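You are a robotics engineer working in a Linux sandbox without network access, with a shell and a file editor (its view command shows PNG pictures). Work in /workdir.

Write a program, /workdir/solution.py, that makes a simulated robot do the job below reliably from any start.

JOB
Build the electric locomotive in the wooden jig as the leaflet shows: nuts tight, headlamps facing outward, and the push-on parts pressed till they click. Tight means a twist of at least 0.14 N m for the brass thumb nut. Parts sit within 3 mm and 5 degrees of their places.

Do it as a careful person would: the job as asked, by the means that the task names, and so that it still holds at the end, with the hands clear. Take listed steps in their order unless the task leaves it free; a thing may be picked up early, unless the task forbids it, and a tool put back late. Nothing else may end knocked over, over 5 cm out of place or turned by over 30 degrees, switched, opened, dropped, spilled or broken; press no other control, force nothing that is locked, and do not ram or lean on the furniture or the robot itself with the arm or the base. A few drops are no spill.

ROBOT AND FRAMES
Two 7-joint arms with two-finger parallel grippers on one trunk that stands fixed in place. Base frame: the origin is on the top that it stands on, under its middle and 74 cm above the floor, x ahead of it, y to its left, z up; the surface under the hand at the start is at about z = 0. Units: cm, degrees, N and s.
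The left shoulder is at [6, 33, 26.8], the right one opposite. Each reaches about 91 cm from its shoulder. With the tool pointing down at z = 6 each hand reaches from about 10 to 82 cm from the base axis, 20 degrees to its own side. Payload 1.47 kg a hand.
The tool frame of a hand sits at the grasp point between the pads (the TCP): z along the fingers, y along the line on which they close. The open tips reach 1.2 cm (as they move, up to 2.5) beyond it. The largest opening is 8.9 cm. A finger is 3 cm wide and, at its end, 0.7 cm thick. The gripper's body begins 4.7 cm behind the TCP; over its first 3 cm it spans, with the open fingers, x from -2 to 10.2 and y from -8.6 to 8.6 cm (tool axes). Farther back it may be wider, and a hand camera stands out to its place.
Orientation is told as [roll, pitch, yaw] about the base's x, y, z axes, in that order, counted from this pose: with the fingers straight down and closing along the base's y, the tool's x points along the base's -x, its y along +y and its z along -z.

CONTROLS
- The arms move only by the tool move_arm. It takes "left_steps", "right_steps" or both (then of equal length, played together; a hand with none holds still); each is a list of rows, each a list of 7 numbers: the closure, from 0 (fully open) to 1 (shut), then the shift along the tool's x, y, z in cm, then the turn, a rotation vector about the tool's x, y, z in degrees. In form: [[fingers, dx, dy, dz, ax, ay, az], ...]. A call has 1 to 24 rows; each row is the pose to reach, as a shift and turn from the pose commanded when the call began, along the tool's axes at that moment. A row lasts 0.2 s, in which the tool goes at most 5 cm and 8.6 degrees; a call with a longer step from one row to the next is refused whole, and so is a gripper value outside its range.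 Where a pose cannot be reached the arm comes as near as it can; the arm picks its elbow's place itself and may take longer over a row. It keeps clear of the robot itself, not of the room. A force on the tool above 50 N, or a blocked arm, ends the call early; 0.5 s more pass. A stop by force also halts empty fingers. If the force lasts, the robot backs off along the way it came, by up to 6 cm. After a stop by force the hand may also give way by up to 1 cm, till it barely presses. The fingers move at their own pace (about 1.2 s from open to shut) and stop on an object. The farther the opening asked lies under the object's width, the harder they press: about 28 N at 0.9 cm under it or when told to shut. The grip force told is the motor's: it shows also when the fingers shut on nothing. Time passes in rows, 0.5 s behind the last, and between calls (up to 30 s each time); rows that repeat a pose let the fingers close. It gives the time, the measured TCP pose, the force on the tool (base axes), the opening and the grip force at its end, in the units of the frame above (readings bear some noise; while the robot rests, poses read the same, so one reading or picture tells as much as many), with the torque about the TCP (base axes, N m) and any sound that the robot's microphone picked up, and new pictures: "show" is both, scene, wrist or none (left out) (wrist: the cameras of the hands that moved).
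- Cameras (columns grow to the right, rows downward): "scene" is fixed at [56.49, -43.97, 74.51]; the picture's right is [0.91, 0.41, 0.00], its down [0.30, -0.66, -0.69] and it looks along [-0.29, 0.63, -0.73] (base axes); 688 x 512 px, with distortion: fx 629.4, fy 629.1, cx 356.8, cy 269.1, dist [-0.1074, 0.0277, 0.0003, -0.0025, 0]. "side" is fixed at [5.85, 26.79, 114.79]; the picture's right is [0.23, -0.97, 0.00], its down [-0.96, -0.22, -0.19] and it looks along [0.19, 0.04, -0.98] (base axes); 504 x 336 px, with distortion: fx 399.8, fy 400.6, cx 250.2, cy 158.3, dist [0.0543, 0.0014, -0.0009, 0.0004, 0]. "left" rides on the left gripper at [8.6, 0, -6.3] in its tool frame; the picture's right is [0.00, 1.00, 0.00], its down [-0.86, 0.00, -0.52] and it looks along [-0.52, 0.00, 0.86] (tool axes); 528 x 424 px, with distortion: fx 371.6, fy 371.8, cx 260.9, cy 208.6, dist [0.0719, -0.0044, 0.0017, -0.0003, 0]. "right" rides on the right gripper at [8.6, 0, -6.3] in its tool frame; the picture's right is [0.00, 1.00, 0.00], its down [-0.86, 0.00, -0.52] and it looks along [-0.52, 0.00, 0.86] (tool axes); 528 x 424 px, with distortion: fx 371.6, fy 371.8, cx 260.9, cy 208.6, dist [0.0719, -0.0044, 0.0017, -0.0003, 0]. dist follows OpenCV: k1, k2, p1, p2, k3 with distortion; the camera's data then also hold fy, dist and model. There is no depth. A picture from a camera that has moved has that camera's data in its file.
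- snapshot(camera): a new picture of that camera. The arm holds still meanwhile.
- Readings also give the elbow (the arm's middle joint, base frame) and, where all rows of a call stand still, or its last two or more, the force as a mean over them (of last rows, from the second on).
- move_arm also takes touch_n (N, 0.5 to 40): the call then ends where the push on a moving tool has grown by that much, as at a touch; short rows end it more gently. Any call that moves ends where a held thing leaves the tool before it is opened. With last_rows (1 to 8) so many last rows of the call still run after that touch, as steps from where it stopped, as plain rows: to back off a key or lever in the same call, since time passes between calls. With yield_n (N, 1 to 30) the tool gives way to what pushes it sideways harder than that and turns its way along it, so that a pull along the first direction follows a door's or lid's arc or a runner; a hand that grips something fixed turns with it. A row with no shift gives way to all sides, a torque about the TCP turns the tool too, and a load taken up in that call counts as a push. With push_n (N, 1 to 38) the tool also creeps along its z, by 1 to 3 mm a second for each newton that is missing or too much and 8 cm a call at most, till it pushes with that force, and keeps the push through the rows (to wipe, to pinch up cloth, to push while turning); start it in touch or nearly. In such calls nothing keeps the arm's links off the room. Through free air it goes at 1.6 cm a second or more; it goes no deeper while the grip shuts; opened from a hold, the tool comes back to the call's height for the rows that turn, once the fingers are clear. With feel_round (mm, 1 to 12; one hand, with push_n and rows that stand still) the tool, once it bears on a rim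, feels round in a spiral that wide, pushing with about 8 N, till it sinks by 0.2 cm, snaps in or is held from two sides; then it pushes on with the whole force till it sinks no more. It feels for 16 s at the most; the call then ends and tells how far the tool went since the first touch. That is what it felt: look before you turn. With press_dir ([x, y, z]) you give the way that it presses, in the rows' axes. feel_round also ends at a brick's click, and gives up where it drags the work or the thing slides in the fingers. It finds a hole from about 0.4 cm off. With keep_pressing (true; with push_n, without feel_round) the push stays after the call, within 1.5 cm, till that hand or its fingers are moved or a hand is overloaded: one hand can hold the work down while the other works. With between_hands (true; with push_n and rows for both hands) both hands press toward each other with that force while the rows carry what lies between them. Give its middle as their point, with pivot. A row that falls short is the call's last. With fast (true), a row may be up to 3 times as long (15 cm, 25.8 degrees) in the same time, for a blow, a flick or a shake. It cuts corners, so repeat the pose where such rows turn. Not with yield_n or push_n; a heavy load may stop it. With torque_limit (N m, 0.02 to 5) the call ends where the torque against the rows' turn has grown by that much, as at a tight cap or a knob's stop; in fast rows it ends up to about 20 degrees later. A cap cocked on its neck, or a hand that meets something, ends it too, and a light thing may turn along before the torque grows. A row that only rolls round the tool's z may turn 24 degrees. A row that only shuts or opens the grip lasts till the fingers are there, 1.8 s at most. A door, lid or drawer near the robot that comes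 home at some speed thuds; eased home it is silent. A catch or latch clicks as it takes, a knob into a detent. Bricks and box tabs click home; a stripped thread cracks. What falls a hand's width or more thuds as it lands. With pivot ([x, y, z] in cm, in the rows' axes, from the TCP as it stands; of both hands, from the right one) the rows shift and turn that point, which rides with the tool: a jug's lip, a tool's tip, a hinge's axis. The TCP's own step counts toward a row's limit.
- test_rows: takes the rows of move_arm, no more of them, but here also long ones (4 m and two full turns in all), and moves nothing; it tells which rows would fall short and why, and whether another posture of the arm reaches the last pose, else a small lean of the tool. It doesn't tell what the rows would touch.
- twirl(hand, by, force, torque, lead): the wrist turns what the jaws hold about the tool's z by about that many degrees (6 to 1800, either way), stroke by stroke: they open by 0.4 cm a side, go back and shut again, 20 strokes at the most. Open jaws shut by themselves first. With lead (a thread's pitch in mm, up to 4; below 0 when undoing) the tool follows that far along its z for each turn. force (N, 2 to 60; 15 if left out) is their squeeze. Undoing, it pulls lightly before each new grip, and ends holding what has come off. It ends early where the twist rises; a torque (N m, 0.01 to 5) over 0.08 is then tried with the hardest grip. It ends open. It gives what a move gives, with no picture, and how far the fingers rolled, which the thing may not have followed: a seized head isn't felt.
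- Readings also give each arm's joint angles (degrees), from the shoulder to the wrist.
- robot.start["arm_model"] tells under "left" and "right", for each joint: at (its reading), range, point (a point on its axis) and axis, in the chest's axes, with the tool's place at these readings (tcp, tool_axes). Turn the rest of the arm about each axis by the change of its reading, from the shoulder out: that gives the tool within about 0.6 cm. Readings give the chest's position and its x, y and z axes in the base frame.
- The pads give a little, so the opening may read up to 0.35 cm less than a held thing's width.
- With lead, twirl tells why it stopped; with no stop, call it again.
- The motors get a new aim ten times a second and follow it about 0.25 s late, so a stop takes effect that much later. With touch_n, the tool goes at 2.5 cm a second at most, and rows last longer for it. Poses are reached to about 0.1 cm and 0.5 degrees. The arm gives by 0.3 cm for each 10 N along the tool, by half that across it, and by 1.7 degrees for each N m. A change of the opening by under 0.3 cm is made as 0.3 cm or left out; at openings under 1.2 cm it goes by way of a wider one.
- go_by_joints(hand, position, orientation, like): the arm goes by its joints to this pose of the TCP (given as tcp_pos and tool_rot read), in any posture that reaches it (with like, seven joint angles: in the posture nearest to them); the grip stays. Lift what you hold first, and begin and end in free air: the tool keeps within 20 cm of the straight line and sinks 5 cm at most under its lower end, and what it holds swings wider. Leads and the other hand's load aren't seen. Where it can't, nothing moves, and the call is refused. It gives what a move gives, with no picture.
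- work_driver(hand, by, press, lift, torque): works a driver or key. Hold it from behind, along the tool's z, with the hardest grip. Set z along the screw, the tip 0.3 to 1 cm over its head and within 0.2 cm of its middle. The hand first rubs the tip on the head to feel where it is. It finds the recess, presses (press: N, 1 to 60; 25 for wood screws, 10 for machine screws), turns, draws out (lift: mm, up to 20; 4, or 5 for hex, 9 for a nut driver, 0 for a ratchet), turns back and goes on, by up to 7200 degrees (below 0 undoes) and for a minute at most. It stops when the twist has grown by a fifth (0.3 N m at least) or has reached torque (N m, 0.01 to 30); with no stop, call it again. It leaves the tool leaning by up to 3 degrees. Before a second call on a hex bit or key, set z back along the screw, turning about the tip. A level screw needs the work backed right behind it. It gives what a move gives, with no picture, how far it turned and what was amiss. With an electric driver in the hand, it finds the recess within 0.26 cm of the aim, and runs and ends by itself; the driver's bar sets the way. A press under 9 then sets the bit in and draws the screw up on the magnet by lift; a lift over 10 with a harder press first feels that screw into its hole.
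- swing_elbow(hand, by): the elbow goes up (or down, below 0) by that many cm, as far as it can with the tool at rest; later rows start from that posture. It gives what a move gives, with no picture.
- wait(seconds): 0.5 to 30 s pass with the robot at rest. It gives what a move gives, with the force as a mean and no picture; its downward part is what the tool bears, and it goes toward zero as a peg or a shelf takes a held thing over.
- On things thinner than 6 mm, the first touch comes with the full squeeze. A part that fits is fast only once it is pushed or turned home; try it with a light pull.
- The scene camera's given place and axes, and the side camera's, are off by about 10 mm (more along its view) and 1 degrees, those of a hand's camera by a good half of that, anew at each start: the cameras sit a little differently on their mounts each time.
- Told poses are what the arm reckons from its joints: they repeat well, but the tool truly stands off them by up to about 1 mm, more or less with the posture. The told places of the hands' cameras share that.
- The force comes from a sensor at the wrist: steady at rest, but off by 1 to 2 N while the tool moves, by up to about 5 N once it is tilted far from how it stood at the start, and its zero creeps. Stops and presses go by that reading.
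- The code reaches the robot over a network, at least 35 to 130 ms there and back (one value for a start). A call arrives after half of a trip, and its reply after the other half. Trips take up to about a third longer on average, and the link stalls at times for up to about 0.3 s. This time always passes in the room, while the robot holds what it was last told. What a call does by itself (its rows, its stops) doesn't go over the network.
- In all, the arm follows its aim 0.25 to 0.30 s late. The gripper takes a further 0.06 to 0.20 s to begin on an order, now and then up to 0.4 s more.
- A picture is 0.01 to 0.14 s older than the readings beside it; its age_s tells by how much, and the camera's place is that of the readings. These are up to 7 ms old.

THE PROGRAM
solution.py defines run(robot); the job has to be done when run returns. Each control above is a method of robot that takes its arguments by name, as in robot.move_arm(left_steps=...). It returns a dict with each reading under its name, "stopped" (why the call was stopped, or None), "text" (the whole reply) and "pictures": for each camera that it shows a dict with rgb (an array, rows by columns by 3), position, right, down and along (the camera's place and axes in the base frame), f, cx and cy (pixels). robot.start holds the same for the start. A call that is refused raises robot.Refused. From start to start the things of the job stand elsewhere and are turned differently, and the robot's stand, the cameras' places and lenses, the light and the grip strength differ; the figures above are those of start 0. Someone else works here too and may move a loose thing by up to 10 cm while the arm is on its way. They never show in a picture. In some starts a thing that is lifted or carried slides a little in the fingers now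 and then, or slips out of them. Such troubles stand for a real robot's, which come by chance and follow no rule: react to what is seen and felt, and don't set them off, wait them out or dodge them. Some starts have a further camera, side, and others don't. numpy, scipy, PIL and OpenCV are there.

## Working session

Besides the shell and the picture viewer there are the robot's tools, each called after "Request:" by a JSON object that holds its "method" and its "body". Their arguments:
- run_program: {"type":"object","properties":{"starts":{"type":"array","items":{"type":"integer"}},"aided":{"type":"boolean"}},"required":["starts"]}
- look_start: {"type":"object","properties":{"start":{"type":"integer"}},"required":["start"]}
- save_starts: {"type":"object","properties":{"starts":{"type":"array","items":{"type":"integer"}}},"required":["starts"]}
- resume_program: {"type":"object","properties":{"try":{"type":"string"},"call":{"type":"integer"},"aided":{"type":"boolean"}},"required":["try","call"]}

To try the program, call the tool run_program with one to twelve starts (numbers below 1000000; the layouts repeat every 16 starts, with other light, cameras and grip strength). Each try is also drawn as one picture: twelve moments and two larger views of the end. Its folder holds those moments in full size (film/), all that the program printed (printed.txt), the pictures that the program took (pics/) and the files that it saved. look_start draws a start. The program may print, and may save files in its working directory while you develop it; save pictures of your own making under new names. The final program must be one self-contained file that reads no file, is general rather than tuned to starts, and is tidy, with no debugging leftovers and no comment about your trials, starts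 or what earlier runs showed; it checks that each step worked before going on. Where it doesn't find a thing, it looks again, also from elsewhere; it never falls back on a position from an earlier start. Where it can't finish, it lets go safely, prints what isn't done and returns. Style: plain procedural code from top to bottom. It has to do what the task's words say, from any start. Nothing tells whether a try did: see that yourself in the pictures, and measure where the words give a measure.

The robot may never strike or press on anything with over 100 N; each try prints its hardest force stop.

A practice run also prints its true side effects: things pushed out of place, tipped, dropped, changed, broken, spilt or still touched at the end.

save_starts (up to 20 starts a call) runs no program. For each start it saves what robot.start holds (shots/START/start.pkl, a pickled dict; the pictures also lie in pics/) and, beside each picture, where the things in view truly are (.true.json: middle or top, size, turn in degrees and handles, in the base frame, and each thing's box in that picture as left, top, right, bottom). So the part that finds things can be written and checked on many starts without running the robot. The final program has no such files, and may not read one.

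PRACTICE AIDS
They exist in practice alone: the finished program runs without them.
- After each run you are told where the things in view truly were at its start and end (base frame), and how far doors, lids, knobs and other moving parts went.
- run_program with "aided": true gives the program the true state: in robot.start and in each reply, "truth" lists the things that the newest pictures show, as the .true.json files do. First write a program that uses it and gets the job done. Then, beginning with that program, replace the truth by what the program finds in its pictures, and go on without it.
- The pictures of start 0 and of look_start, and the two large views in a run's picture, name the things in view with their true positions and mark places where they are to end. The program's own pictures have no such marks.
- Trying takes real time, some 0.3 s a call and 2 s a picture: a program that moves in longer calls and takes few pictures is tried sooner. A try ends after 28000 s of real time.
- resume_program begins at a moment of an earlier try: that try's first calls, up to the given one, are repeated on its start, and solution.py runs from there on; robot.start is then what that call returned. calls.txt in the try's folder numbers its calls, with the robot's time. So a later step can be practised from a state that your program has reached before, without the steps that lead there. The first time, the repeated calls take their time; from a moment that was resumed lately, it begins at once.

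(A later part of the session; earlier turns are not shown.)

```bash
cd /workdir; cat src/l_handle.py src/m_seat.py src/n_job.py src/z_log.py
```

```text
# ---------------------------------------------------------------- taking a part and putting it down

def creep(hand, goal, step=0.3, touch=3.0):
    """Moves slowly, no farther than to a touch. Returns whether it got there."""
    return not glide(hand, goal, step, touch_n=touch)["stopped"]


def rise(hand, height):
    goal = raised(hand_pose(hand), height)
    checked(hand, glide(hand, goal, step=1.0), goal)


def surroundings(but=None):
    return solids_of(thing for thing in on_the_table() if thing is not but) + [("leaflet", state["leaflet"])]


def nearest_likeness(kind, T, wanted):
    """The pose in which a part looks as it does in T and that is turned most like another."""
    if kind in ROUND:
        turn = (inv(T) @ wanted)[:2, :2]
        return T @ flat(0, 0, 0, np.degrees(np.arctan2(turn[1, 0] - turn[0, 1], turn.trace())))
    return max(likenesses(kind, T), key=lambda P: (P[:3, :3] * wanted[:3, :3]).sum())


def relocate(thing, views):
    """Fits a loose part anew near its last place. Returns whether it is there."""
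    kind, T = thing["kind"], thing["pose"]
    cover(views, surroundings(thing))
    here = middle(kind, T) * [1, 1, 0]
    rests = [pose(-here) @ T]
    if abs(T[2, 1]) > 0.9:
        rests.append(resting(kind, (-90 * np.sign(T[2, 1]), 0, 0)))
    places = here + lattice(*[(0, -0.7, 0.7)] * 2, [0])
    poses = [T] + [P for rest in rests for P, _ in likely_poses(kind, rest, places, views)]
    best = max((judged(kind, P, views) for P in poses), key=lambda guess: guess["merit"])
    note("relocate", kind, round(best["merit"], 2), gap(T, nearest_likeness(kind, best["pose"], T)))
    if best["merit"] > 0.25:
        thing["pose"] = nearest_likeness(kind, best["pose"], T)
    return best["merit"] > 0.25


def viewpoints(hand, thing, grasp):
    """Poses near a grasp from which the camera has a part in full view, the best first."""
    point, near = middle(thing["kind"], thing["pose"]), 16 + 0.5 * extent(thing["kind"]).max()
    tilt = np.degrees(np.arcsin(grasp[2, 0]))
    return [looking_at(hand, point, near + farther, yaw_of(grasp) + turn, max(tilt, least))
            for least in (-5, -15, -25, -45) for turn in (0, 40, -40) for farther in (0, 5, 11)]


def roomy_opening(grasp, width, but):
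    """How far the fingers can open round a part without meeting its neighbours."""
    maps = obstacles(but)
    openings = np.minimum(width + np.array([0.5, 0.8, 1.1, 1.4]), WIDEST)
    rooms = [min(hand_room(grasp[None], finger_points(opening), maps, -1)[0], 0.5) for opening in openings]
    return openings[len(rooms) - 1 - np.argmax(rooms[::-1])]


def check_grip(hand, view, spread):
    """Fits the held part to a picture. Returns how far it is from where it was thought to be."""
    thing, grip = state["held"][hand]
    kind, T = thing["kind"], view["tool"] @ grip
    if abs(view["opening"] - state["width"] + 0.1) > 0.35:
        raise Trouble(f"the {kind} is not in the hand as it should be")
    change, match = refine([(kind, T)], [view], spread, (7, 4, 2.5, 1.5, 1.2), axes=view["tool"])
    thing["pose"] = nearest_likeness(kind, change @ T, T)
    state["held"][hand] = thing, inv(view["tool"]) @ thing["pose"]
    view["screened"] = cv2.dilate(silhouette(view, solids_of([thing])) | finger_mask(view), np.ones((13, 13), np.uint8))
    note("grip", kind, round(match, 2), gap(T, thing["pose"]))
    return norm(middle(kind, thing["pose"]) - middle(kind, T))


def pick_up(thing, move):
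    """Takes a part as planned. Returns False if a close look calls for a new plan."""
    hand, kind = move["hand"], thing["kind"]
    park(other(hand))
    thing["pose"] = move["start"]
    opening = roomy_opening(thing["pose"] @ move["grip"], move["width"], thing)
    if not travel_to_any(hand, viewpoints(hand, thing, thing["pose"] @ move["grip"])):
        raise Trouble(f"the {hand} camera cannot get a view of the {kind}")
    set_fingers(hand, max(opening, 5.0))
    views = [look(hand)]
    if not relocate(thing, views):
        state["things"] = [known for known in state["things"] if known is not thing]
        raise Trouble(f"the {kind} is not where it was")
    if norm(gap(move["start"], thing["pose"]) * [1, 1, 1, 0.08, 0.08, 0.08]) > 1.0:
        return False
    grasp = thing["pose"] @ move["grip"]
    set_fingers(hand, roomy_opening(grasp, move["width"], thing))
    travel(hand, raised(grasp, 4.0))
    if not creep(hand, grasp):
        raise Trouble(f"the fingers met something on their way to the {kind}")
    views.append(look(hand))
    change, match = refine(solids_of([thing]), views, (0.3, 0.3, 0.15, 0.1, 0.1, 1), (5, 3, 2, 1.5, 1.2), surroundings(thing))
    note("two views", round(match, 2), gap(thing["pose"], change @ thing["pose"]), (change @ thing["pose"])[2, 3].round(2))
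    set_fingers(hand, 0)
    view = look(hand)
    state["held"][hand], state["width"] = (thing, inv(view["tool"]) @ change @ thing["pose"]), move["width"]
    check_grip(hand, view, (0.1, 0.1, 0.003, 0.1, 0.1, 2))
    rise(hand, 2.0)
    return True


def let_go(hand, spare, height):
    thing, grip = state["held"][hand]
    thing["pose"] = hand_pose(hand) @ grip
    set_fingers(hand, min(state["width"] + spare, WIDEST))
    state["held"][hand] = None
    rise(hand, height)


def put_down(hand, place):
    """Stands the held part on the table."""
    thing, grip = state["held"][hand]
    travel(hand, raised(place @ inv(grip), 2.5))
    check_grip(hand, look(hand), (0.2, 0.1, 0.2, 0.5, 4, 1))
    creep(hand, raised(place @ inv(state["held"][hand][1]), -0.4), 0.2, 2.0)
    let_go(hand, 1.0, 4.0)
    thing["pose"] = place


# ---------------------------------------------------------------- fitting a part

# The leaflet's steps. Each part has what it sits on, its distance from the middle (a pair has one each way), its
# height over the underside of the chassis, and how far it has to be lifted to come clear of its seat.
STEPS = dict(chassis=("jig", 0, 0, 1.2), wheelset=("chassis", 3.6, -0.35, 3.15), motor=("chassis", 0, 1.2, 1.6),
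             footplate=("chassis", 0, 1.5, 2.7), disc=("chassis", 6.4, 3.1, 2.4), nut=("chassis", 6.4, 4.5, 1.0),
             board=("footplate", 0, 3.1, 0.65), speaker=("board", 0, 4.1, 0.7), cab=("footplate", 0, 3.1, 2.4),
             bonnet=("footplate", 6.07, 3.1, 5.2), coupling=("footplate", 10.75, 1.98, 0.95),
             roof=("cab", 0, 7.7, 0.6), pantograph=("roof", 0, 9.8, 0.6), lamp=("bonnet", 8.07, 6.3, 0.7))
TOPS = dict(board=(1.0, 1.0), speaker=(0, 1.4), cab=(4.8, 5.2), bonnet=(0, 3.25), coupling=(0, 1.5),
            roof=(1.0, 2.1), lamp=(0, 2.0))
PUSH_ON = ("board", "speaker", "cab", "bonnet", "coupling", "roof", "pantograph", "lamp")


def assembly():
    return [thing for thing in state["things"] if "seat" in thing]


def seats_of(kind):
    """A part's seats in the jig's axes."""
    _, x, z, _ = STEPS[kind]
    return [flat(0, 0, 2.6, yaw) @ flat(x, 0, z) for yaw in ((0, 180) if x else (0,))]


def open_seats(kind):
    taken = [thing["seat"][:3, 3] for thing in assembly() if thing["kind"] == kind]
    return [seat for seat in seats_of(kind) if all(norm(seat[:3, 3] - place) > 1 for place in taken)]


def host_of(kind, seat):
    hosts = [thing for thing in assembly() if thing["kind"] == STEPS[kind][0]]
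    return min(hosts, key=lambda host: norm(host["seat"][:3, 3] - seat[:3, 3]))


def seat_pose(kind, seat):
    host = host_of(kind, seat)
    return host["pose"] @ inv(host["seat"]) @ seat


def sight_assembly(views, host):
    """Fits all that is built so far to pictures, then the part that the next one sits on by itself."""
    built = assembly()
    change, match = refine(solids_of(built), views, (0.4, 0.4, 0.15, 0.15, 0.15, 0.7), (14, 9, 6, 4, 2.5, 1.5, 1.2),
                           most=600, axes=host["pose"])
    if match < 0.2:
        raise Trouble("the locomotive is not where it was")
    note("assembly", round(match, 2), gap(host["pose"], change @ host["pose"]), (change @ built[0]["pose"])[:3, 3])
    for thing in built:
        thing["pose"] = change @ thing["pose"]
    rest = solids_of(thing for thing in built if thing is not host)
    change, match = refine(solids_of([host]), views, (0.03, 0.03, 0.003, 0.01, 0.01, 0.2), (2.5, 1.5, 1.2), rest,
                           axes=host["pose"])
    note("host", host["kind"], round(match, 2), gap(host["pose"], change @ host["pose"]))
    host["pose"] = change @ host["pose"]


def height_over(hand, goal):
    """How far the held part still is over a pose, allowing for the give of the arm."""
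    return (hand_pose(hand) @ state["held"][hand][1])[2, 3] - goal[2, 3]


def stand_still(hand, rows, **options):
    return command("move_arm", **{hand + "_steps": [[state["closure"][hand], 0, 0, 0, 0, 0, 0]] * rows}, **options)


def line_up(hand, seat, views):
    """Looks at the held part and at its seat. Returns the seat's pose."""
    thing = state["held"][hand][0]
    views.append(look(hand))
    check_grip(hand, views[-1], (0.1, 0.1, 0.003, 0.1, 0.5, 1))
    sight_assembly(views, host_of(thing["kind"], seat))
    return nearest_likeness(thing["kind"], seat_pose(thing["kind"], seat), thing["pose"])


def fit_part(hand, goal):
    thing, grip = state["held"][hand]
    kind = thing["kind"]
    seat = min(seats_of(kind), key=lambda seat: norm(seat_pose(kind, seat)[:3, 3] - goal[:3, 3]))
    lead = STEPS[kind][3]
    aside = flat(0.3 * (kind == "bonnet"), 0)
    beside = 7.5 if extent(kind).max() > 10 else 3.0
    if not travel_to_any(hand, [raised(goal @ inv(grip), lead + up) @ flat(0, side * beside)
                                for up in (5, 8) for side in (1, -1, 0)]):
        raise Trouble(f"the {hand} arm has no way to the seat of the {kind}")
    views = []
    goal = line_up(hand, seat, views)
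    above = raised(goal @ aside @ inv(state["held"][hand][1]), lead + 0.6)
    checked(hand, glide(hand, at_height(above, hand_pose(hand)[2, 3]), 2.0), at_height(above, hand_pose(hand)[2, 3]))
    creep(hand, above, 0.5)
    goal = line_up(hand, seat, views)
    grip = state["held"][hand][1]
    creep(hand, raised(goal @ aside @ inv(grip), lead + 0.3))
    if kind == "bonnet":
        creep(hand, raised(goal @ aside @ inv(grip), 0.8))
        creep(hand, raised(goal @ inv(grip), 0.8), 0.1)
    creep(hand, raised(goal @ inv(grip), 0.5 if kind == "motor" else -0.3), 0.15, 2.5)
    note("touch", kind, gap(goal, hand_pose(hand) @ grip))
    look(hand)
    clicked = False
    if kind == "nut":
        stand_still(hand, 5, push_n=3, yield_n=1)
        note("pushed", kind, gap(goal, hand_pose(hand) @ grip))
        if height_over(hand, goal) > 0.83:
            stand_still(hand, 8, push_n=5, feel_round=3)
            note("felt", kind, gap(goal, hand_pose(hand) @ grip))
        stand_still(hand, 5, push_n=2, yield_n=1)
        look(hand)
        for _ in range(8):
            reply = command("twirl", hand=hand, by=1800, force=20, torque=0.2, lead=0.9)
            note("twirled", kind, gap(goal, hand_pose(hand) @ grip))
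            look(hand)
            note("truth", [(t["centre"], t["yaw"]) for t in state.get("truth", []) if "nut" in t["name"]])
            if reply["stopped"]:
                break
    elif kind == "motor":
        if height_over(hand, goal) > 0.9:
            stand_still(hand, 8, push_n=5, feel_round=3)
            note("felt", kind, gap(goal, hand_pose(hand) @ grip))
    else:
        stand_still(hand, 6, push_n=4, yield_n=1)
        note("pushed", kind, gap(goal, hand_pose(hand) @ grip))
        if height_over(hand, goal) > max(0.3, 0.75 * lead * (lead < 1)):
            reply = stand_still(hand, 8, push_n=8, feel_round=3)
            clicked = bool(reply.get("heard"))
            note("felt", kind, gap(goal, hand_pose(hand) @ grip))
        for force in (7, 10, 13, 16, 19) if kind in PUSH_ON and not clicked else ():
            reply = stand_still(hand, 8, push_n=force, yield_n=1)
            note("pushed", kind, force, gap(goal, hand_pose(hand) @ grip))
            clicked = bool(reply.get("heard"))
            if clicked:
                break
        stand_still(hand, 8, push_n=1, yield_n=1)
        look(hand)
    let_go(hand, 0.6, 5.0)
    if kind in TOPS and not clicked:
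        opening, top = TOPS[kind]
        set_fingers(hand, opening)
        T = goal @ inv(grip)
        T[2, 3] = goal[2, 3] + top + tip_depth(opening)
        creep(hand, raised(T, 1.2), 0.5)
        creep(hand, raised(T, -0.3), 0.15, 2.5)
        note("top touch", kind, gap(T, hand_pose(hand)))
        for force in (6, 10, 14, 18, 22, 27, 33):
            reply = stand_still(hand, 8, push_n=force, yield_n=1)
            note("pressed", kind, force, gap(T, hand_pose(hand)))
            if reply.get("heard"):
                break
        stand_still(hand, 8, push_n=1, yield_n=1)
        set_fingers(hand, opening + 0.5 * bool(opening))
        rise(hand, 4.0)
    thing.update(seat=inv(host_of(kind, seat)["pose"] @ inv(host_of(kind, seat)["seat"])) @ goal, pose=goal)
    set_fingers(hand, 6.0)
    view = look(hand)
    sight_assembly([view], host_of(kind, seat))
    rest = solids_of(known for known in assembly() if known is not thing)
    change, match = refine(solids_of([thing]), [view], (0.1, 0.1, 0.3, 2, 2, 2), (7, 4, 2.5, 1.5, 1.2), rest, axes=thing["pose"])
    note("SEATED", kind, round(match, 2), gap(thing["pose"], change @ thing["pose"]))


# ---------------------------------------------------------------- the job

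def begin(robot):
    state.update(robot=robot, reading=robot.start, arms=robot.start["arm_model"], things=[], wood={},
                 chest=np.array(robot.start["chest position"]), closure=dict.fromkeys(HANDS, 0.0),
                 held=dict.fromkeys(HANDS), zoom=dict.fromkeys(HANDS, 1.0), clutter=fixtures(60, 56))
    state["told mount"] = {hand: inv(hand_pose(hand)) @ told_pose(robot.start["pictures"][hand]) for hand in HANDS}
    state["mount"] = dict(state["told mount"])


def loose(kind):
    return [thing for thing in state["things"] if thing["kind"] == kind and "seat" not in thing]


def search(place):
    """Looks round a place for missing parts."""
    hand = min(HANDS, key=lambda hand: norm(place[:2] - shoulder(hand)[:2]))
    bearing = bearing_of(hand, pose(place))
    park(other(hand))
    set_fingers(hand, WIDEST)
    views = []
    for turn in (0, 70, -70):
        if travel_to_any(hand, [looking_at(hand, place * [1, 1, 0], distance, bearing + 180 + turn, tilt)
                                for tilt in (15, 30, 0, -15) for distance in (36, 42)]):
            views.append(look(hand))
    where = work_area() & (norm(GRID - place[:2], axis=-1) < 18)
    recognise(views, where, as_laid_out)
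    note("searched", missing())


def advance(kind):
    """Makes one move with a part of a kind: to its seat, or to a place on the table that is better to take it from."""
    thing = loose(kind)[0]
    move = plan(thing, [seat_pose(kind, seat) for seat in open_seats(kind)])
    note("PLAN", kind, move["hand"], round(move["cost"], 1), move["seated"], move["start"][:3, 3], move["goal"][:3, 3])
    if not np.isfinite(move["cost"]):
        raise Trouble(f"the {kind} is out of reach")
    try:
        picked = pick_up(thing, move)
    except Trouble as trouble:
        note("TROUBLE", trouble)
        state["held"] = dict.fromkeys(HANDS)
        state["things"] = [known for known in state["things"] if known is not thing]
        set_fingers(move["hand"], move["width"] + 0.6)
        rise(move["hand"], 4)
        return search(thing["pose"][:3, 3])
    if picked:
        (fit_part if move["seated"] else put_down)(move["hand"], move["goal"])


def run(robot):
    begin(robot)
    first_survey()
    state["things"][0]["seat"] = np.eye(4)
    for kind in STEPS:
        while open_seats(kind):
            advance(kind)
import time as _time, pickle as _pickle, traceback as _tb, os as _os, glob as _glob
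np.set_printoptions(suppress=True, linewidth=220, precision=2)
def note(*a):
    with open('log.txt', 'a') as f: print(f"[{state.get('calls',0)} t={state['reading']['time_s']:.0f} cpu={_time.process_time():.0f}]", *a, file=f)
_command = command
def command(name, **kw):
    state['calls'] = state.get('calls', 0) + 1
    try: r = _command(name, **kw)
    except Trouble as e: note('REFUSED', name, e); raise
    h = kw.get('hand') or ('left' if 'left_steps' in kw else 'right' if 'right_steps' in kw else None)
    rest = [l for l in r['text'].split('\n') if not l.startswith(('left_', 'right_', 'chest', 'time_s', 'truth')) and 'joints allow a turn' not in l]
    extra = {k: v for k, v in r.items() if not k.startswith(('left', 'right', 'chest', 'time_s', 'truth', 'text', 'pictures')) and v is not None}
    if h:
        rows = kw.get(h + '_steps')
        o = {k: v for k, v in kw.items() if k not in ('hand', 'like', 'position', 'orientation', h + '_steps')}
        note('  >', name, h[0], (len(rows), np.round(rows[-1], 2).tolist()) if rows else '', o or '', 'tcp', r[h + '_tcp_pos'], r[h + '_tool_rot'], 'F', r[h + '_ft_force'], 'M', r[h + '_ft_torque'], 'w', r[h + '_opening'], r[h + '_gripper_force'], 'q', np.round(r[h + '_joint angles']).astype(int).tolist(), rest or '', extra or '')
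    elif name == 'wait' and (rest or extra): note('  > wait', rest, extra)
    if 'truth' in r: state['truth'] = r['truth']
    return r
_look = look
def look(hand):
    v = _look(hand); v['number'] = state['views'] = state.get('views', -1) + 1
    with open('views.pkl', 'ab') as f:
        _pickle.dump({**{k: x for k, x in v.items() if k in ('hand','tool','opening','focal','centre','dist','number')}, 'rgb': cv2.imencode('.png', v['rgb'])[1], 'call': state['calls'], 'mount': dict(state['mount']), 'zoom': dict(state['zoom']), 'told mount': state['told mount'], 'wood': dict(state['wood']), 'q': {h: reading(h, 'joint angles') for h in HANDS}, 'tcp': hand_pose(hand), 'held': state['held'][hand] and (state['held'][hand][0]['kind'], state['held'][hand][1]),
                      'things': [(t['kind'], t['pose']) for t in on_the_table()], 'truth': state.get('truth'), 'leaflet': state.get('leaflet')}, f)
    note('  view', v['number'], hand, 'F', state['reading'][hand + '_ft_force'])
    return v
def checkpoint(name):
    import gzip
    with gzip.open(f"ck_{state['calls']:04d}_{name}.pkl.gz", 'wb', 1) as f:
        _pickle.dump({k: v for k, v in state.items() if k not in ('robot', 'reading')}, f)
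def restore(robot, path):
    import gzip
    state.update(_pickle.load(gzip.open(path)), robot=robot, reading=robot.start)
_advance = advance
def advance(kind):
    checkpoint(kind)
    return _advance(kind)
_run = run
def run(robot):
    try: _run(robot)
    except Exception: note('CRASH', _tb.format_exc()); print('CRASH', _tb.format_exc()[-300:])
    note('END')
```

```bash
cd /workdir; cat t_plan.py; cat dev.py; cat show.py; cat lg.sh; cat ck.py; cat x_a.py; ls ck runs shots
```

```text
exec(open('dev.py').read())
def scene(s):
    f=f'ck/scene{s}.pkl'
    if not os.path.exists(f):
        V,th=calibrated(s); D=pickle.load(open('db.pkl','rb'))[s]; state.update(things=th,leaflet=D['leaflet'],walls=D['walls']); state['unknown']=np.float32(6)*work_area()
        map_clutter(V,work_area()); pickle.dump({k:v for k,v in state.items()},open(f,'wb'))
    state.update(pickle.load(open(f,'rb'))); state['things'][0]['seat']=np.eye(4); return state['things']
def top(c,half=9,extra=(),N=360):
    im=np.full((N,N,3),255,np.uint8); px=lambda P:np.c_[N/2-(P[:,1]-c[1])*N/2/half,N/2-(P[:,0]-c[0])*N/2/half]
    h=state['clutter']; sel=h>0
    for p,z in zip(px(GRID[sel]),h[sel]):
        if -5<p[0]<N+5 and -5<p[1]<N+5: cv2.circle(im,tuple(int(x) for x in p),2,(int(max(0,255-z*20)),200,200),-1)
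    for k,T in sorted(list(solids_of(state['things']))+list(extra),key=lambda a:a[1][2,3]):
        for C in MODELS[k]['corners']: cv2.polylines(im,[cv2.convexHull(px(apply(T,C)).astype(np.int32))],True,(0,0,255) if k=='finger' else (0,0,0),1)
    return im
if __name__=='__main__':
  for s in map(int,sys.argv[1:]):
    th=scene(s); t=time.process_time(); out=[]
    for kind in STEPS:
        while open_seats(kind):
            a=loose(kind)[0]; txt=kind[:4]+':'; seats=open_seats(kind)
            for n in range(6):
                p=plan(a,[seat_pose(kind,S) for S in seats]); txt+=p['hand'][0].upper()+('%.0f'%p['cost'])+('' if abs((p['start']@p['grip'])[2,0])<.1 else '/%d'%np.degrees(np.arcsin((p['start']@p['grip'])[2,0])))+' '
                if not np.isfinite(p['cost']):
                    im=top(a['pose'][:3,3]); cv2.putText(im,f"{s} {kind} {a['pose'][:2,3].round()}",(5,20),0,.6,(0,0,255),2); cv2.imwrite(f'v/inf_{s}_{kind}{len(seats)}.png',im); a['pose']=seat_pose(kind,seats[0]); break
                a['pose']=p['goal']
                if p['seated']: break
            a['seat']=min(seats,key=lambda S:norm(seat_pose(kind,S)[:3,3]-a['pose'][:3,3])); a['pose']=seat_pose(kind,a['seat']); out.append(txt)
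    print(s,''.join(o for o in out if o.count(' ')>1+('lamp' in o) or 'inf' in o),round(time.process_time()-t),flush=True)
import pickle, ast, re, time, sys, glob, json, os
os.system("rm -f /workdir/v/a.png")
for f in sorted(glob.glob('/workdir/src/[a-y]_*.py')): exec(compile(open(f).read(),f,'exec'))
np.set_printoptions(suppress=True,linewidth=200,precision=2)
def read_pose(r,h):
    state['reading']=r; return hand_pose(h)
def setup(s):
    r=pickle.load(open(f'/workdir/shots/{s}/start.pkl','rb'))
    state['told mount']={h:inv(read_pose(r,h))@told_pose(r['pictures'][h]) for h in HANDS}
    state.update(mount=dict(state['told mount']),zoom={h:1. for h in HANDS},arms=r['arm_model'],chest=np.array(r['chest position']),things=[],held=dict.fromkeys(HANDS)); return r
def load_log(p):
    return [dict(make_view(h,r['pictures'][h],r[h+'_opening']),name=n) for h,n,r in pickle.load(open(p,'rb'))]
def overlay(view,items,N=480,pad=1.15,blockers=(),centre=None,half=None,gamma=.7,raw=False):
    pts=np.vstack([project(view,apply(T,np.vstack(MODELS[k]['corners']))) for k,T in items]) if centre is None else None
    c=(pts.min(0)+pts.max(0))/2 if centre is None else np.array(centre); w=(pts.max(0)-pts.min(0)).max()/2*pad+3 if half is None else half
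    k=N/2/w; M=np.array([[k,0,N/2-k*c[0]],[0,k,N/2-k*c[1]]])
    im=cv2.warpAffine(view['rgb'][:,:,::-1],M,(N,N),flags=cv2.INTER_CUBIC); im=(255*(im/255.)**gamma).astype(np.uint8)
    if raw: return im
    for kind,T in items:
        m=MODELS[kind]; i=visible_edges(view,m,T,[b for b in list(items)+list(blockers) if b[1] is not T],5000)
        if len(i)==0: continue
        P=apply(T,m['edge'][i]); A=m['along'][i]@T[:3,:3].T
        o,s,_=edge_offsets(view,P,A,1.5); g=trust(s)*np.exp(-(o/.9)**2)
        for p,q in zip(project(view,P)@M[:,:2].T+M[:,2],g):
            cv2.circle(im,(int(p[0]*8),int(p[1]*8)),8,(0,255,0) if q>.4 else (255,0,255),-1,cv2.LINE_AA,3)
    return im
def sheet(ims,cols,path='v/a.png'):
    ims=list(ims)
    while len(ims)%cols: ims.append(ims[0]*0)
    cv2.imwrite(path,np.vstack([np.hstack(ims[i:i+cols]) for i in range(0,len(ims),cols)]))
def load_views(d):
    out=[]
    with open(f'/workdir/runs/{d}/views.pkl','rb') as f:
        while True:
            try: v=pickle.load(f)
            except EOFError: return out
            v['rgb']=cv2.imdecode(v['rgb'],1); out.append(v)
            if 'told' in v: v['tool']=v['told']@inv(state['told mount'][v['hand']])
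NAMES={'chassis':'chassis','wheelset':'wheelset','motor':'motor','footplate':'footplate','disc':'disc','roof':'roof','cab':'cab','bonnet':'bonnet','coupling':'coupling','nut':'nut','board':'board','speaker':'speaker','pantograph':'pantograph','lamp':'lamp','jig':'jig'}
def truth_things(s):
    out={}
    for f in glob.glob(f'/workdir/shots/{s}/pics/*.true.json'):
        for t in json.load(open(f))['things']:
            k=[k for k in NAMES if k in t['name']]
            if not k: continue
            k='pantograph' if 'pantograph' in k else k[0]
            T=flat(*t['centre'][:2],0,t['yaw'])
            if k=='coupling': T=T@flat(-.6,0)
            out[k,round(t['centre'][0]),round(t['centre'][1])]=dict(kind=k,pose=T)
    return list(out.values())
def survey(s):
    setup(s); V=load_views(f'010_start{s}') if s<8 else load_views(f'011_start{s}')[:-5]
    state['wood']={h:learn_wood([v for v in V if v['hand']==h]) for h in HANDS}
    return V
def calibrated(s):
    V=survey(s); D=pickle.load(open('/workdir/db.pkl','rb'))[s]; state.update(mount=D['mount'],zoom=D['zoom'])
    for v,T in zip(V,D['tools']): v['tool']=T
    return V,D['things']
exec(open('dev.py').read())
def use(v):
    state.update(mount=v['mount'],zoom=v['zoom'],wood=v['wood']); state['told mount']=v['told mount']
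def items_of(v):
    it=list(v['things'])
    if v['held']: it.append((v['held'][0],v['tool']@v['held'][1]))
    return it
if __name__=='__main__':
    V=load_views(sys.argv[1]); V={v['number']:v for v in V}; ims=[]; half=int(os.environ.get('HALF',212)); N=int(os.environ.get('N',480))
    for a in sys.argv[2:]:
        raw=a.endswith('r'); v=V[int(a.rstrip('r'))]; use(v)
        c=(264,212) if half>=212 else project(v,apply(v['tool'],[(0,0,float(os.environ.get('Z',2.5)))]))[0]
        it=[(k,T) for k,T in items_of(v) if inside(v,project(v,apply(T,MODELS[k]['edge']))).any()]
        im=overlay(v,it,N=N,centre=c,half=half,raw=raw); cv2.putText(im,a,(5,20),0,.6,(255,255,0),2); ims.append(im)
    sheet(ims,min(len(ims),int(os.environ.get('COLS',3))))
#!/bin/bash
# lg.sh run from to : compact log of calls
awk -v a=$2 -v b=$3 '{n=substr($1,2)+0; if (n>=a && n<=b) print}' runs/$1/log.txt | sed "s/{'stopped.*//; s/move_arm //; s/; the commanded pose[^'\"]*\('s line[^\"]*\)\?//; s/ cpu=[0-9]*//; s/the force on the tool changed by as much as was asked/TOUCH/; s/ (right hand)//; s/ (left hand)//" | ( [ -z "$Q" ] && sed "s/q \[[^]]*\]//" || cat ) | cut -c1-${W:-330}
exec(open('show.py').read().split("if __name__")[0])
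import gzip
def ck(run,n):
    state.update(pickle.load(gzip.open(glob.glob(f'runs/{run}/ck_{n:04d}_*')[0])))
    line=[l for l in open(f'runs/{run}/log.txt') if '>' in l and ' tcp ' in l and int(l[1:].split()[0])<=n]; r={'time_s':0}
    for h in HANDS:
        l=[l for l in line if re.search(r'> \w+ '+h[0]+' ',l)][-1]; m=re.search(r"tcp (\[.*?\]) (\[.*?\]) F .* w (\S+) \S+ q (\[.*?\])",l)
        r.update({h+'_tcp_pos':eval(m[1]),h+'_tool_rot':eval(m[2]),h+'_opening':float(m[3]),h+'_joint angles':eval(m[4])})
    state['reading']=r
def note(*a): print(*a)
def run(robot):
    try:
        restore(robot, '/workdir/ck/a.gz')
        for t in assembly():
            if t['kind']=='footplate': t['pose']=raised(t['pose'],-.15); t['seat']=raised(t['seat'],-.3)
        for kind in list(STEPS)[4:]:
            for _ in range(8):
                if open_seats(kind) and loose(kind): advance(kind)
    except Exception: note('CRASH', _tb.format_exc()); print('CRASH', _tb.format_exc()[-200:])
ck:
a.gz
scene0.pkl
scene1.pkl
scene10.pkl
scene11.pkl
scene12.pkl
scene13.pkl
scene14.pkl
scene15.pkl
scene2.pkl
scene3.pkl
scene4.pkl
scene5.pkl
scene6.pkl
scene7.pkl
scene8.pkl
scene9.pkl

runs:
002_start5
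003_start5
004_start5
005_start0
005_start1
005_start4
005_start9
006_start5
007_start2
008_start5
009_start5
010_start0
010_start1
010_start2
010_start3
010_start4
010_start5
010_start6
010_start7
011_start10
011_start11
011_start12
011_start13
011_start14
011_start15
011_start8
011_start9
012_start0
012_start12
013_start12
014_start12
015_start12
016_start12
017_start12
018_start12

shots:
0
1
10
11
12
13
14
15
2
3
4
5
6
7
8
9
```

```bash
cd /workdir; ls v | head -80; cat runs/018_start12/printed.txt | head; grep -c . runs/018_start12/log.txt; grep -E "PLAN|SEATED|TROUBLE|CRASH|touch|pushed|felt|pressed" runs/018_start12/log.txt | cut -c1-170 | head -120
```

```text
a.png
inf_0_lamp2.png
inf_10_lamp2.png
inf_13_lamp1.png
inf_13_lamp2.png
inf_1_lamp1.png
inf_2_coupling2.png
inf_3_coupling2.png
inf_4_coupling2.png
inf_4_lamp2.png
inf_6_coupling1.png
inf_6_lamp2.png
inf_7_coupling1.png
inf_9_lamp2.png
inf_9_motor1.png
inf_9_wheelset1.png
lay_a.png
lay_b.png
lay_c.png
lay_d.png
leaf0.png
leaf1.png
leaf2.png
leaf_all.png
p_a.png
p_b.png
p_c.png
1304
[232 t=362 cpu=5] PLAN disc left 9.9 False [11.66 47.    0.01] [24.88 59.88  0.  ]
[241 t=379 cpu=6]   > move_arm l (14, [0.46, 2.61, 0.03, 3.11, 0.0, 0.0, 0.0]) {'touch_n': 3.0} tcp [11.86, 47.64, 2.85] [-0.1, -40.0, -108.7] F [-0.2, 0.6, 0.4] M [-0.03
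[251 t=391 cpu=6]   > move_arm l (15, [1.0, 1.95, -0.03, 2.2, -0.47, -0.02, 0.35]) {'touch_n': 2.0} tcp [25.69, 59.78, 2.92] [0.1, -40.1, 179.6] F [-0.4, 0.1, 0.4] M [0.0
[253 t=394 cpu=6] PLAN disc left 0.4 True [24.88 59.88  0.  ] [31.92  5.67  5.43]
[260 t=406 cpu=7]   > move_arm l (14, [0.46, -0.02, 0.0, 3.96, -0.0, 0.0, -0.0]) {'touch_n': 3.0} tcp [25.01, 59.79, 3.05] [-0.1, -0.2, -29.9] F [-0.4, 0.2, 0.0] M [-0.03
[272 t=421 cpu=8]   > move_arm l (8, [1.0, -0.01, -0.01, 4.0, 0.0, 0.0, 0.0]) {'touch_n': 3.0} tcp [32.05, 5.44, 11.83] [0.0, -0.5, -149.7] F [-0.4, 0.0, -0.8] M [-0.01, 
[275 t=424 cpu=8]   > move_arm l (2, [1.0, 0.07, -0.01, 0.33, 0.0, -0.0, 0.0]) {'touch_n': 3.0} tcp [32.06, 5.45, 11.55] [-0.1, -0.5, -149.7] F [-0.6, 0.2, -0.9] M [-0.03
[276 t=425 cpu=8]   > move_arm l (21, [1.0, 0.08, -0.0, 3.02, 0.0, -0.0, 0.0]) {'touch_n': 2.5} tcp [32.12, 5.47, 11.1] [0.0, -0.5, -149.7] F [-0.4, 0.1, -0.8] M [-0.02, 
[276 t=425 cpu=8] touch disc [ 0.02 -0.03  2.27 -0.27 -0.16  0.04]
[279 t=428 cpu=8] pushed disc [ 0.   -0.02  1.28 -0.27 -0.16  0.04]
[280 t=446 cpu=8]   > move_arm l (8, [1.0, 0.0, 0.0, 0.0, 0.0, 0.0, 0.0]) {'push_n': 8, 'feel_round': 3} tcp [31.94, 5.69, 8.68] [1.7, -1.2, -148.6] F [1.5, -2.2, 5.6] M 
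[280 t=446 cpu=8] felt disc [-0.06  0.16 -0.14 -1.97  0.52  1.17]
[288 t=455 cpu=8] SEATED disc 0.91 [-0.05  0.02 -0.05 -0.31  0.33  0.03]
[288 t=455 cpu=10] PLAN disc left 9.9 False [59.53 39.42  0.01] [43.38 -0.62  0.  ]
[299 t=476 cpu=12]   > move_arm l (14, [0.46, 1.26, 0.01, 3.79, -0.0, -0.0, -0.0]) {'touch_n': 3.0} tcp [59.53, 39.49, 2.89] [-0.1, -19.9, -74.6] F [-0.6, 0.2, -0.1] M [-
[312 t=495 cpu=13]   > move_arm l (15, [1.0, 1.03, -0.02, 2.66, 0.03, 0.53, 0.16]) {'touch_n': 2.0} tcp [43.51, -0.74, 2.95] [0.0, -19.6, 134.9] F [-0.7, 0.0, 0.4] M [0.0
[314 t=499 cpu=13] PLAN disc right 0.0 True [43.38 -0.62  0.  ] [31.98 18.31  5.76]
[324 t=514 cpu=14]   > move_arm r (14, [0.46, 0.01, 0.01, 4.02, -0.0, 0.0, 0.0]) {'touch_n': 3.0} tcp [43.44, -0.62, 2.92] [0.0, -0.1, 90.1] F [-0.2, -0.2, -0.6] M [0.02,
[335 t=529 cpu=14]   > move_arm r (10, [1.0, -0.02, -0.02, 4.6, 0.0, -0.0, 0.0]) {'touch_n': 3.0} tcp [31.86, 18.65, 11.58] [0.1, -0.2, -74.7] F [0.2, -0.3, -1.3] M [0.02
[338 t=532 cpu=15]   > move_arm r (2, [1.0, 0.01, -0.02, 0.32, 0.08, -0.67, 0.03]) {'touch_n': 3.0} tcp [31.79, 18.64, 11.27] [0.0, -1.2, -74.7] F [0.1, 0.0, -1.6] M [-0.
[339 t=533 cpu=15]   > move_arm r (20, [1.0, 0.06, 0.05, 2.97, -0.0, 0.0, 0.0]) {'touch_n': 2.5} tcp [31.82, 18.69, 11.03] [0.1, -1.1, -74.7] F [-0.1, 0.2, -0.5] M [0.0, 
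[339 t=533 cpu=15] touch disc [-0.01  0.    2.43  0.08 -0.33  0.03]
[342 t=536 cpu=15] pushed disc [-0.01  0.02  2.43  0.08 -0.23  0.03]
[343 t=541 cpu=15]   > move_arm r (8, [1.0, 0.0, 0.0, 0.0, 0.0, 0.0, 0.0]) {'push_n': 8, 'feel_round': 3} tcp [31.91, 18.5, 8.62] [0.1, -0.6, -74.7] F [-0.3, -0.1, 0.0] M
[343 t=541 cpu=15] felt disc [0.15 0.03 0.02 0.08 0.17 0.03]
[351 t=550 cpu=15] SEATED disc 0.92 [-0.05  0.03  0.1   0.13 -0.   -0.03]
[351 t=550 cpu=16] PLAN nut right 1.3 True [36.16 24.91 -0.  ] [31.87 18.57  6.92]
[359 t=562 cpu=17]   > move_arm r (14, [0.6, -0.05, 0.02, 3.99, -0.0, 0.0, 0.0]) {'touch_n': 3.0} tcp [36.05, 25.06, 2.76] [-0.1, -0.2, -119.3] F [-0.2, -0.1, -0.5] M [0.
[371 t=576 cpu=17]   > move_arm r (9, [1.0, 0.01, 0.03, 4.28, -0.0, 0.0, -0.0]) {'touch_n': 3.0} tcp [31.7, 18.47, 11.38] [-0.8, -0.2, 15.2] F [-0.2, -0.3, -0.4] M [0.03,
[374 t=579 cpu=18]   > move_arm r (1, [1.0, 0.01, -0.03, 0.29, -0.0, -0.0, 0.0]) {'touch_n': 3.0} tcp [31.73, 18.36, 11.05] [-0.8, -0.2, 15.2] F [-0.3, -0.2, -0.9] M [0.0
[375 t=581 cpu=18]   > move_arm r (11, [1.0, 0.01, 0.11, 1.52, -0.0, -0.0, 0.0]) {'touch_n': 2.5} tcp [31.72, 18.45, 10.4] [-0.7, -0.2, 15.2] F [-0.1, -0.4, -0.3] M [0.02
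[375 t=581 cpu=18] touch nut [-0.01  0.01  0.57  0.02 -0.15  0.06]
[378 t=584 cpu=18] pushed nut [-0.01  0.    0.57  0.02  0.05  0.06]
[395 t=747 cpu=18] SEATED nut 0.84 [-0.04  0.01  0.08  0.44 -0.66 -0.18]
[395 t=747 cpu=20] PLAN nut right 10.1 False [24.31 37.    0.02] [18.62  1.88  0.  ]
[402 t=762 cpu=21]   > move_arm r (14, [0.6, -0.69, -0.03, 3.92, -0.0, -0.0, 0.0]) {'touch_n': 3.0} tcp [24.08, 36.93, 2.76] [-0.1, 10.1, -61.4] F [-0.1, -0.1, -0.4] M [-
[407 t=766 cpu=21] TROUBLE the nut is not in the hand as it should be
[422 t=788 cpu=24] PLAN nut left 9.5 False [29.32 38.38  0.02] [24.88 59.88  0.  ]
[429 t=802 cpu=25]   > move_arm l (14, [0.6, 1.32, -0.04, 3.76, -0.0, -0.0, 0.0]) {'touch_n': 3.0} tcp [29.22, 38.34, 2.94] [-0.1, -19.8, -164.6] F [-0.8, -0.2, -0.4] M [
[439 t=814 cpu=25]   > move_arm l (15, [1.0, 1.13, 0.05, 2.62, -0.0, 0.0, 0.0]) {'touch_n': 2.0} tcp [24.94, 59.88, 2.95] [-0.7, -19.8, -134.8] F [-0.8, 0.0, 0.3] M [-0.0
[441 t=817 cpu=25] PLAN nut left 0.4 True [24.88 59.88  0.  ] [32.07  5.78  7.04]
[448 t=829 cpu=26]   > move_arm l (14, [0.6, 0.03, 0.05, 3.95, -0.0, -0.0, 0.0]) {'touch_n': 3.0} tcp [25.13, 60.05, 2.79] [-0.1, 0.0, -29.9] F [-0.8, -0.2, -0.2] M [0.02
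[460 t=845 cpu=26]   > move_arm l (9, [1.0, -0.01, -0.13, 4.31, 0.0, 0.0, 0.0]) {'touch_n': 3.0} tcp [32.04, 5.4, 11.5] [0.0, -0.2, -179.4] F [-0.7, -0.3, -0.4] M [0.04, 
[463 t=848 cpu=27]   > move_arm l (1, [1.0, 0.02, -0.05, 0.26, 0.0, 0.0, 0.0]) {'touch_n': 3.0} tcp [32.03, 5.5, 11.26] [0.1, -0.2, -179.4] F [-0.8, -0.2, -0.4] M [0.02, 
[464 t=850 cpu=27]   > move_arm l (11, [1.0, 0.05, 0.05, 1.59, 0.0, 0.0, 0.0]) {'touch_n': 2.5} tcp [32.03, 5.51, 10.41] [0.0, -0.2, -179.4] F [-0.9, -0.1, 0.0] M [0.04, 
[464 t=850 cpu=27] touch nut [-0.05  0.06  0.44 -0.02  0.09  0.11]
[467 t=852 cpu=27] pushed nut [-0.05  0.06  0.44 -0.12  0.09  0.01]
[484 t=1020 cpu=27] SEATED nut 0.75 [-0.03 -0.    0.03  0.04  0.25 -0.04]
[484 t=1020 cpu=29] PLAN board left 0.6 True [38.58 32.25  0.03] [32.09 11.95  5.97]
[491 t=1032 cpu=29]   > move_arm l (14, [0.55, -0.01, -0.07, 3.99, 0.0, 0.0, -0.0]) {'touch_n': 3.0} tcp [38.56, 32.17, 2.8] [0.2, 0.0, 160.2] F [-0.8, -0.2, -0.3] M [0.0
[503 t=1046 cpu=30]   > move_arm l (9, [1.0, 0.08, 0.01, 4.44, -0.0, -0.0, -0.0]) {'touch_n': 3.0} tcp [32.24, 11.92, 9.98] [0.0, -0.3, 179.9] F [-0.9, -0.1, -0.3] M [-0.
[506 t=1048 cpu=30]   > move_arm l (2, [1.0, -0.04, -0.03, 0.35, -0.0, -0.0, -0.0]) {'touch_n': 3.0} tcp [32.27, 11.92, 9.64] [0.1, -0.3, 179.9] F [-0.8, -0.3, -0.1] M [0
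[507 t=1050 cpu=30]   > move_arm l (9, [1.0, -0.05, -0.03, 1.22, -0.0, -0.0, -0.0]) {'touch_n': 2.5} tcp [32.14, 11.91, 9.17] [0.0, -0.2, 179.9] F [-1.1, -0.1, 0.4] M [0.
[507 t=1050 cpu=30] touch board [-0.02  0.06  0.45 -0.23 -0.38 -0.24]
[510 t=1053 cpu=31] pushed board [-0.02  0.03  0.44 -0.44 -0.18 -0.24]
[511 t=1055 cpu=31] pushed board 7 [-0.03  0.03  0.44 -0.44 -0.18 -0.24]
[512 t=1058 cpu=31] pushed board 10 [-0.04  0.03  0.44 -0.44 -0.08 -0.24]
[513 t=1060 cpu=31] pushed board 13 [-0.03  0.03  0.44 -0.44  0.02 -0.24]
[514 t=1062 cpu=31] pushed board 16 [-0.03  0.02  0.44 -0.54  0.12 -0.24]
[515 t=1064 cpu=31] pushed board 19 [-0.04  0.02  0.44 -0.54  0.12 -0.24]
[522 t=1074 cpu=31]   > move_arm l (8, [0.89, 0.29, 0.14, 3.49, 0.32, -1.14, -0.15]) {'touch_n': 3.0} tcp [32.23, 11.94, 10.6] [0.2, -0.1, -180.0] F [-1.0, -0.2, -0.1] M 
[523 t=1077 cpu=31]   > move_arm l (10, [0.89, -0.02, -0.01, 1.49, -0.0, -0.0, -0.0]) {'touch_n': 2.5} tcp [32.24, 11.96, 9.42] [0.3, 0.0, 180.0] F [-1.0, -0.2, 0.5] M [0
[523 t=1077 cpu=31] top touch board [ 0.03 -0.01 -0.01  0.08  0.44  0.14]
[524 t=1079 cpu=31] pressed board 6 [ 0.07  0.02  0.02  0.28  0.24 -0.06]
[525 t=1081 cpu=31] pressed board 10 [ 0.06  0.02  0.03  0.18  0.44 -0.06]
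[526 t=1083 cpu=31] pressed board 14 [ 0.07  0.03  0.05 -0.02  0.44 -0.06]
[527 t=1086 cpu=31] pressed board 18 [ 0.04 -0.    0.17 -0.02  0.44 -0.06]
[533 t=1094 cpu=31] SEATED board 0.81 [ 0.01  0.06 -0.08 -1.01 -0.77 -0.53]
[533 t=1094 cpu=31] PLAN speaker right 0.8 True [21.26 16.03  0.  ] [32.13 11.97  6.91]
[543 t=1112 cpu=32]   > move_arm r (14, [0.6, 0.01, -0.0, 4.02, -0.0, -0.0, 0.0]) {'touch_n': 3.0} tcp [21.1, 15.92, 2.98] [0.0, 0.2, 122.5] F [-0.1, 0.3, -0.3] M [-0.06,
[555 t=1126 cpu=33]   > move_arm r (10, [1.0, -0.05, 0.02, 4.53, -0.0, 0.0, -0.0]) {'touch_n': 3.0} tcp [31.97, 12.24, 11.06] [0.0, 0.6, -150.1] F [0.0, 0.1, -0.5] M [-0.
[558 t=1129 cpu=33]   > move_arm r (2, [1.0, 0.02, -0.04, 0.34, -0.49, 0.18, 0.0]) {'touch_n': 3.0} tcp [31.97, 12.36, 10.74] [0.6, 1.0, -150.1] F [-0.4, 0.4, -0.4] M [-0
[559 t=1130 cpu=33]   > move_arm r (9, [1.0, -0.06, 0.05, 1.29, 0.0, -0.0, 0.0]) {'touch_n': 2.5} tcp [32.02, 12.32, 10.42] [0.6, 1.0, -150.1] F [-0.3, 0.2, 0.4] M [-0.07
[559 t=1130 cpu=33] touch speaker [-0.07  0.01  0.67  0.11  0.22 -0.  ]
[562 t=1133 cpu=33] pushed speaker [-0.05 -0.    0.67  0.01  0.42 -0.  ]
[563 t=1146 cpu=33]   > move_arm r (8, [1.0, 0.0, 0.0, 0.0, 0.0, 0.0, 0.0]) {'push_n': 8, 'feel_round': 3} tcp [31.85, 12.17, 9.79] [0.8, 1.5, -150.3] F [-0.1, 0.1, 2.6] 
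[563 t=1146 cpu=33] felt speaker [ 0.12  0.06  0.04  0.31  0.71 -0.21]
[564 t=1148 cpu=33] pushed speaker 7 [ 0.1   0.05  0.02  0.11  0.81 -0.21]
[565 t=1150 cpu=33] pushed speaker 10 [ 0.09  0.06  0.01  0.11  0.91 -0.21]
[566 t=1152 cpu=34] pushed speaker 13 [ 0.08  0.06 -0.01  0.11  1.01 -0.11]
[567 t=1155 cpu=34] pushed speaker 16 [ 0.11  0.08 -0.08 -0.09  1.21 -0.21]
[575 t=1164 cpu=34] SEATED speaker 0.9 [-0.03  0.    0.1  -0.31 -1.53  0.14]
[575 t=1164 cpu=35] PLAN cab right 0.0 True [ 45.73 -22.33   0.  ] [32.07 12.19  5.8 ]
[582 t=1176 cpu=35]   > move_arm r (14, [0.18, -0.0, -0.03, 3.98, -0.0, -0.0, -0.0]) {'touch_n': 3.0} tcp [45.76, -22.29, 5.14] [-0.1, 0.1, 140.4] F [-0.2, 0.5, -0.3] M [
[593 t=1190 cpu=36]   > move_arm r (9, [1.0, 0.15, 0.11, 4.47, 0.0, -0.0, 0.0]) {'touch_n': 3.0} tcp [31.63, 12.01, 13.91] [-0.8, -0.5, 0.0] F [-0.2, 0.5, -0.4] M [-0.08,
[596 t=1192 cpu=36]   > move_arm r (1, [1.0, -0.04, -0.06, 0.22, 0.0, -0.0, 0.0]) {'touch_n': 3.0} tcp [31.69, 11.93, 13.64] [-0.8, -0.5, 0.0] F [-0.4, 0.6, -0.9] M [-0.1
[597 t=1196 cpu=36]   > move_arm r (20, [1.0, 0.04, 0.06, 2.98, 0.0, -0.0, 0.0]) {'touch_n': 2.5} tcp [31.69, 11.94, 11.4] [-0.7, -0.5, 0.0] F [-0.1, 0.7, -0.3] M [0.0, -
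[597 t=1196 cpu=36] touch cab [ 0.   -0.01  0.44 -0.38  0.12  0.19]
[600 t=1199 cpu=36] pushed cab [-0.11  0.01 -0.08 -0.58  0.22  0.2 ]
[601 t=1201 cpu=36] pushed cab 7 [-0.13 -0.   -0.11 -0.48  0.42  0.19]
[602 t=1203 cpu=36] pushed cab 10 [-0.15  0.01 -0.12 -0.68  0.72  0.29]
[603 t=1205 cpu=36] pushed cab 13 [-0.16  0.05 -0.13 -0.98  0.72  0.29]
[604 t=1208 cpu=36] pushed cab 16 [-0.16  0.05 -0.13 -0.98  0.72  0.29]
[605 t=1210 cpu=36] pushed cab 19 [-0.16  0.05 -0.13 -0.88  0.72  0.29]
[612 t=1219 cpu=36]   > move_arm r (3, [0.46, 0.09, 0.04, 1.38, 0.32, -0.38, 0.2]) {'touch_n': 3.0} tcp [31.65, 11.96, 14.43] [-1.0, -0.6, 0.0] F [-0.2, 0.7, -0.3] M [-0.
[613 t=1222 cpu=36]   > move_arm r (10, [0.46, -0.01, 0.02, 1.49, -0.0, -0.0, 0.0]) {'touch_n': 2.5} tcp [31.74, 12.05, 13.16] [-0.9, -0.6, 0.0] F [-0.4, 0.1, 0.6] M [-0.
[613 t=1222 cpu=36] top touch cab [-0.06  0.1   0.08  0.08  0.28 -0.2 ]
[614 t=1224 cpu=36] pressed cab 6 [-0.06  0.15  0.16 -0.32  0.18 -0.19]
[615 t=1226 cpu=36] pressed cab 10 [-0.06  0.16  0.18 -0.42  0.38 -0.2 ]
[616 t=1229 cpu=36] pressed cab 14 [-0.07  0.46  0.42 -1.72  0.58 -0.09]
[617 t=1232 cpu=36] pressed cab 18 [-0.07  1.03  0.99 -3.22  0.58 -0.28]
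[618 t=1234 cpu=36] pressed cab 22 [ 0.02  1.8   2.73 -2.82  0.58 -0.09]
[619 t=1236 cpu=36] pressed cab 27 [0.03 1.87 2.99 1.69 0.48 0.09]
[620 t=1238 cpu=36] pressed cab 33 [0.02 1.6  3.45 8.39 0.2  0.19]
[626 t=1246 cpu=36] SEATED cab 0.43 [-0.11 -0.01  0.12 -1.03  2.75 -1.48]
[626 t=1246 cpu=37] PLAN bonnet right 1.2 True [ 34.59 -34.14   0.02] [31.81 18.19  5.8 ]
[634 t=1259 cpu=37]   > move_arm r (14, [0.35, -0.01, -0.04, 4.0, -0.0, -0.0, -0.0]) {'touch_n': 3.0} tcp [34.44, -34.04, 3.3] [0.0, 0.0, -72.2] F [-0.5, 0.3, 0.0] M [-0.
[646 t=1272 cpu=38]   > move_arm r (10, [1.0, 0.02, -0.04, 4.5, 0.0, 0.0, -0.0]) {'touch_n': 3.0} tcp [31.88, 18.75, 14.91] [0.5, 0.0, -90.2] F [-0.4, 0.0, -0.7] M [0.0, 
[649 t=1275 cpu=38]   > move_arm r (2, [1.0, 0.0, 0.01, 0.36, 0.23, 0.39, -0.26]) {'touch_n': 3.0} tcp [31.89, 18.74, 14.54] [0.4, 0.5, -90.2] F [-0.2, 0.3, -0.6] M [-0.0
[650 t=1279 cpu=38]   > move_arm r (16, [1.0, -0.04, -0.03, 4.67, 0.0, -0.0, -0.0]) {'touch_n': 3.0} tcp [31.93, 18.73, 9.8] [0.4, 0.5, -90.2] F [-0.2, 0.0, -0.5] M [0.0,
[651 t=1280 cpu=38]   > move_arm r (3, [1.0, -0.29, -0.03, -0.08, 0.0, -0.0, -0.0]) {'touch_n': 3.0} tcp [31.86, 18.48, 9.93] [0.4, 0.5, -90.2] F [-0.3, 0.2, -0.6] M [-0.
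[652 t=1281 cpu=38]   > move_arm r (8, [1.0, -0.05, 0.03, 1.16, 0.0, -0.0, -0.0]) {'touch_n': 2.5} tcp [31.87, 18.42, 9.53] [0.4, 0.5, -90.2] F [-0.2, 0.7, 0.3] M [-0.08,
[652 t=1281 cpu=38] touch bonnet [-0.02  0.02  0.46 -0.13 -0.11 -0.26]
[655 t=1284 cpu=38] pushed bonnet [-0.01  0.02  0.43  0.07  0.29 -0.26]
[656 t=1295 cpu=38]   > move_arm r (8, [1.0, 0.0, 0.0, 0.0, 0.0, 0.0, 0.0]) {'push_n': 8, 'feel_round': 3} tcp [31.95, 18.41, 9.01] [0.0, -0.5, -90.2] F [-0.9, -0.4, 1.0]
[656 t=1295 cpu=38] felt bonnet [-0.08 -0.04 -0.06  0.27  0.89 -0.26]
[657 t=1297 cpu=38] pushed bonnet 7 [-0.09 -0.05 -0.08  0.17  0.39 -0.36]
[658 t=1299 cpu=38] pushed bonnet 10 [-0.09 -0.05 -0.08  0.17  0.39 -0.36]
[659 t=1302 cpu=38] pushed bonnet 13 [-0.09 -0.05 -0.08  0.17  0.39 -0.36]
[660 t=1304 cpu=38] pushed bonnet 16 [-0.09 -0.05 -0.08  0.17  0.39 -0.36]
```

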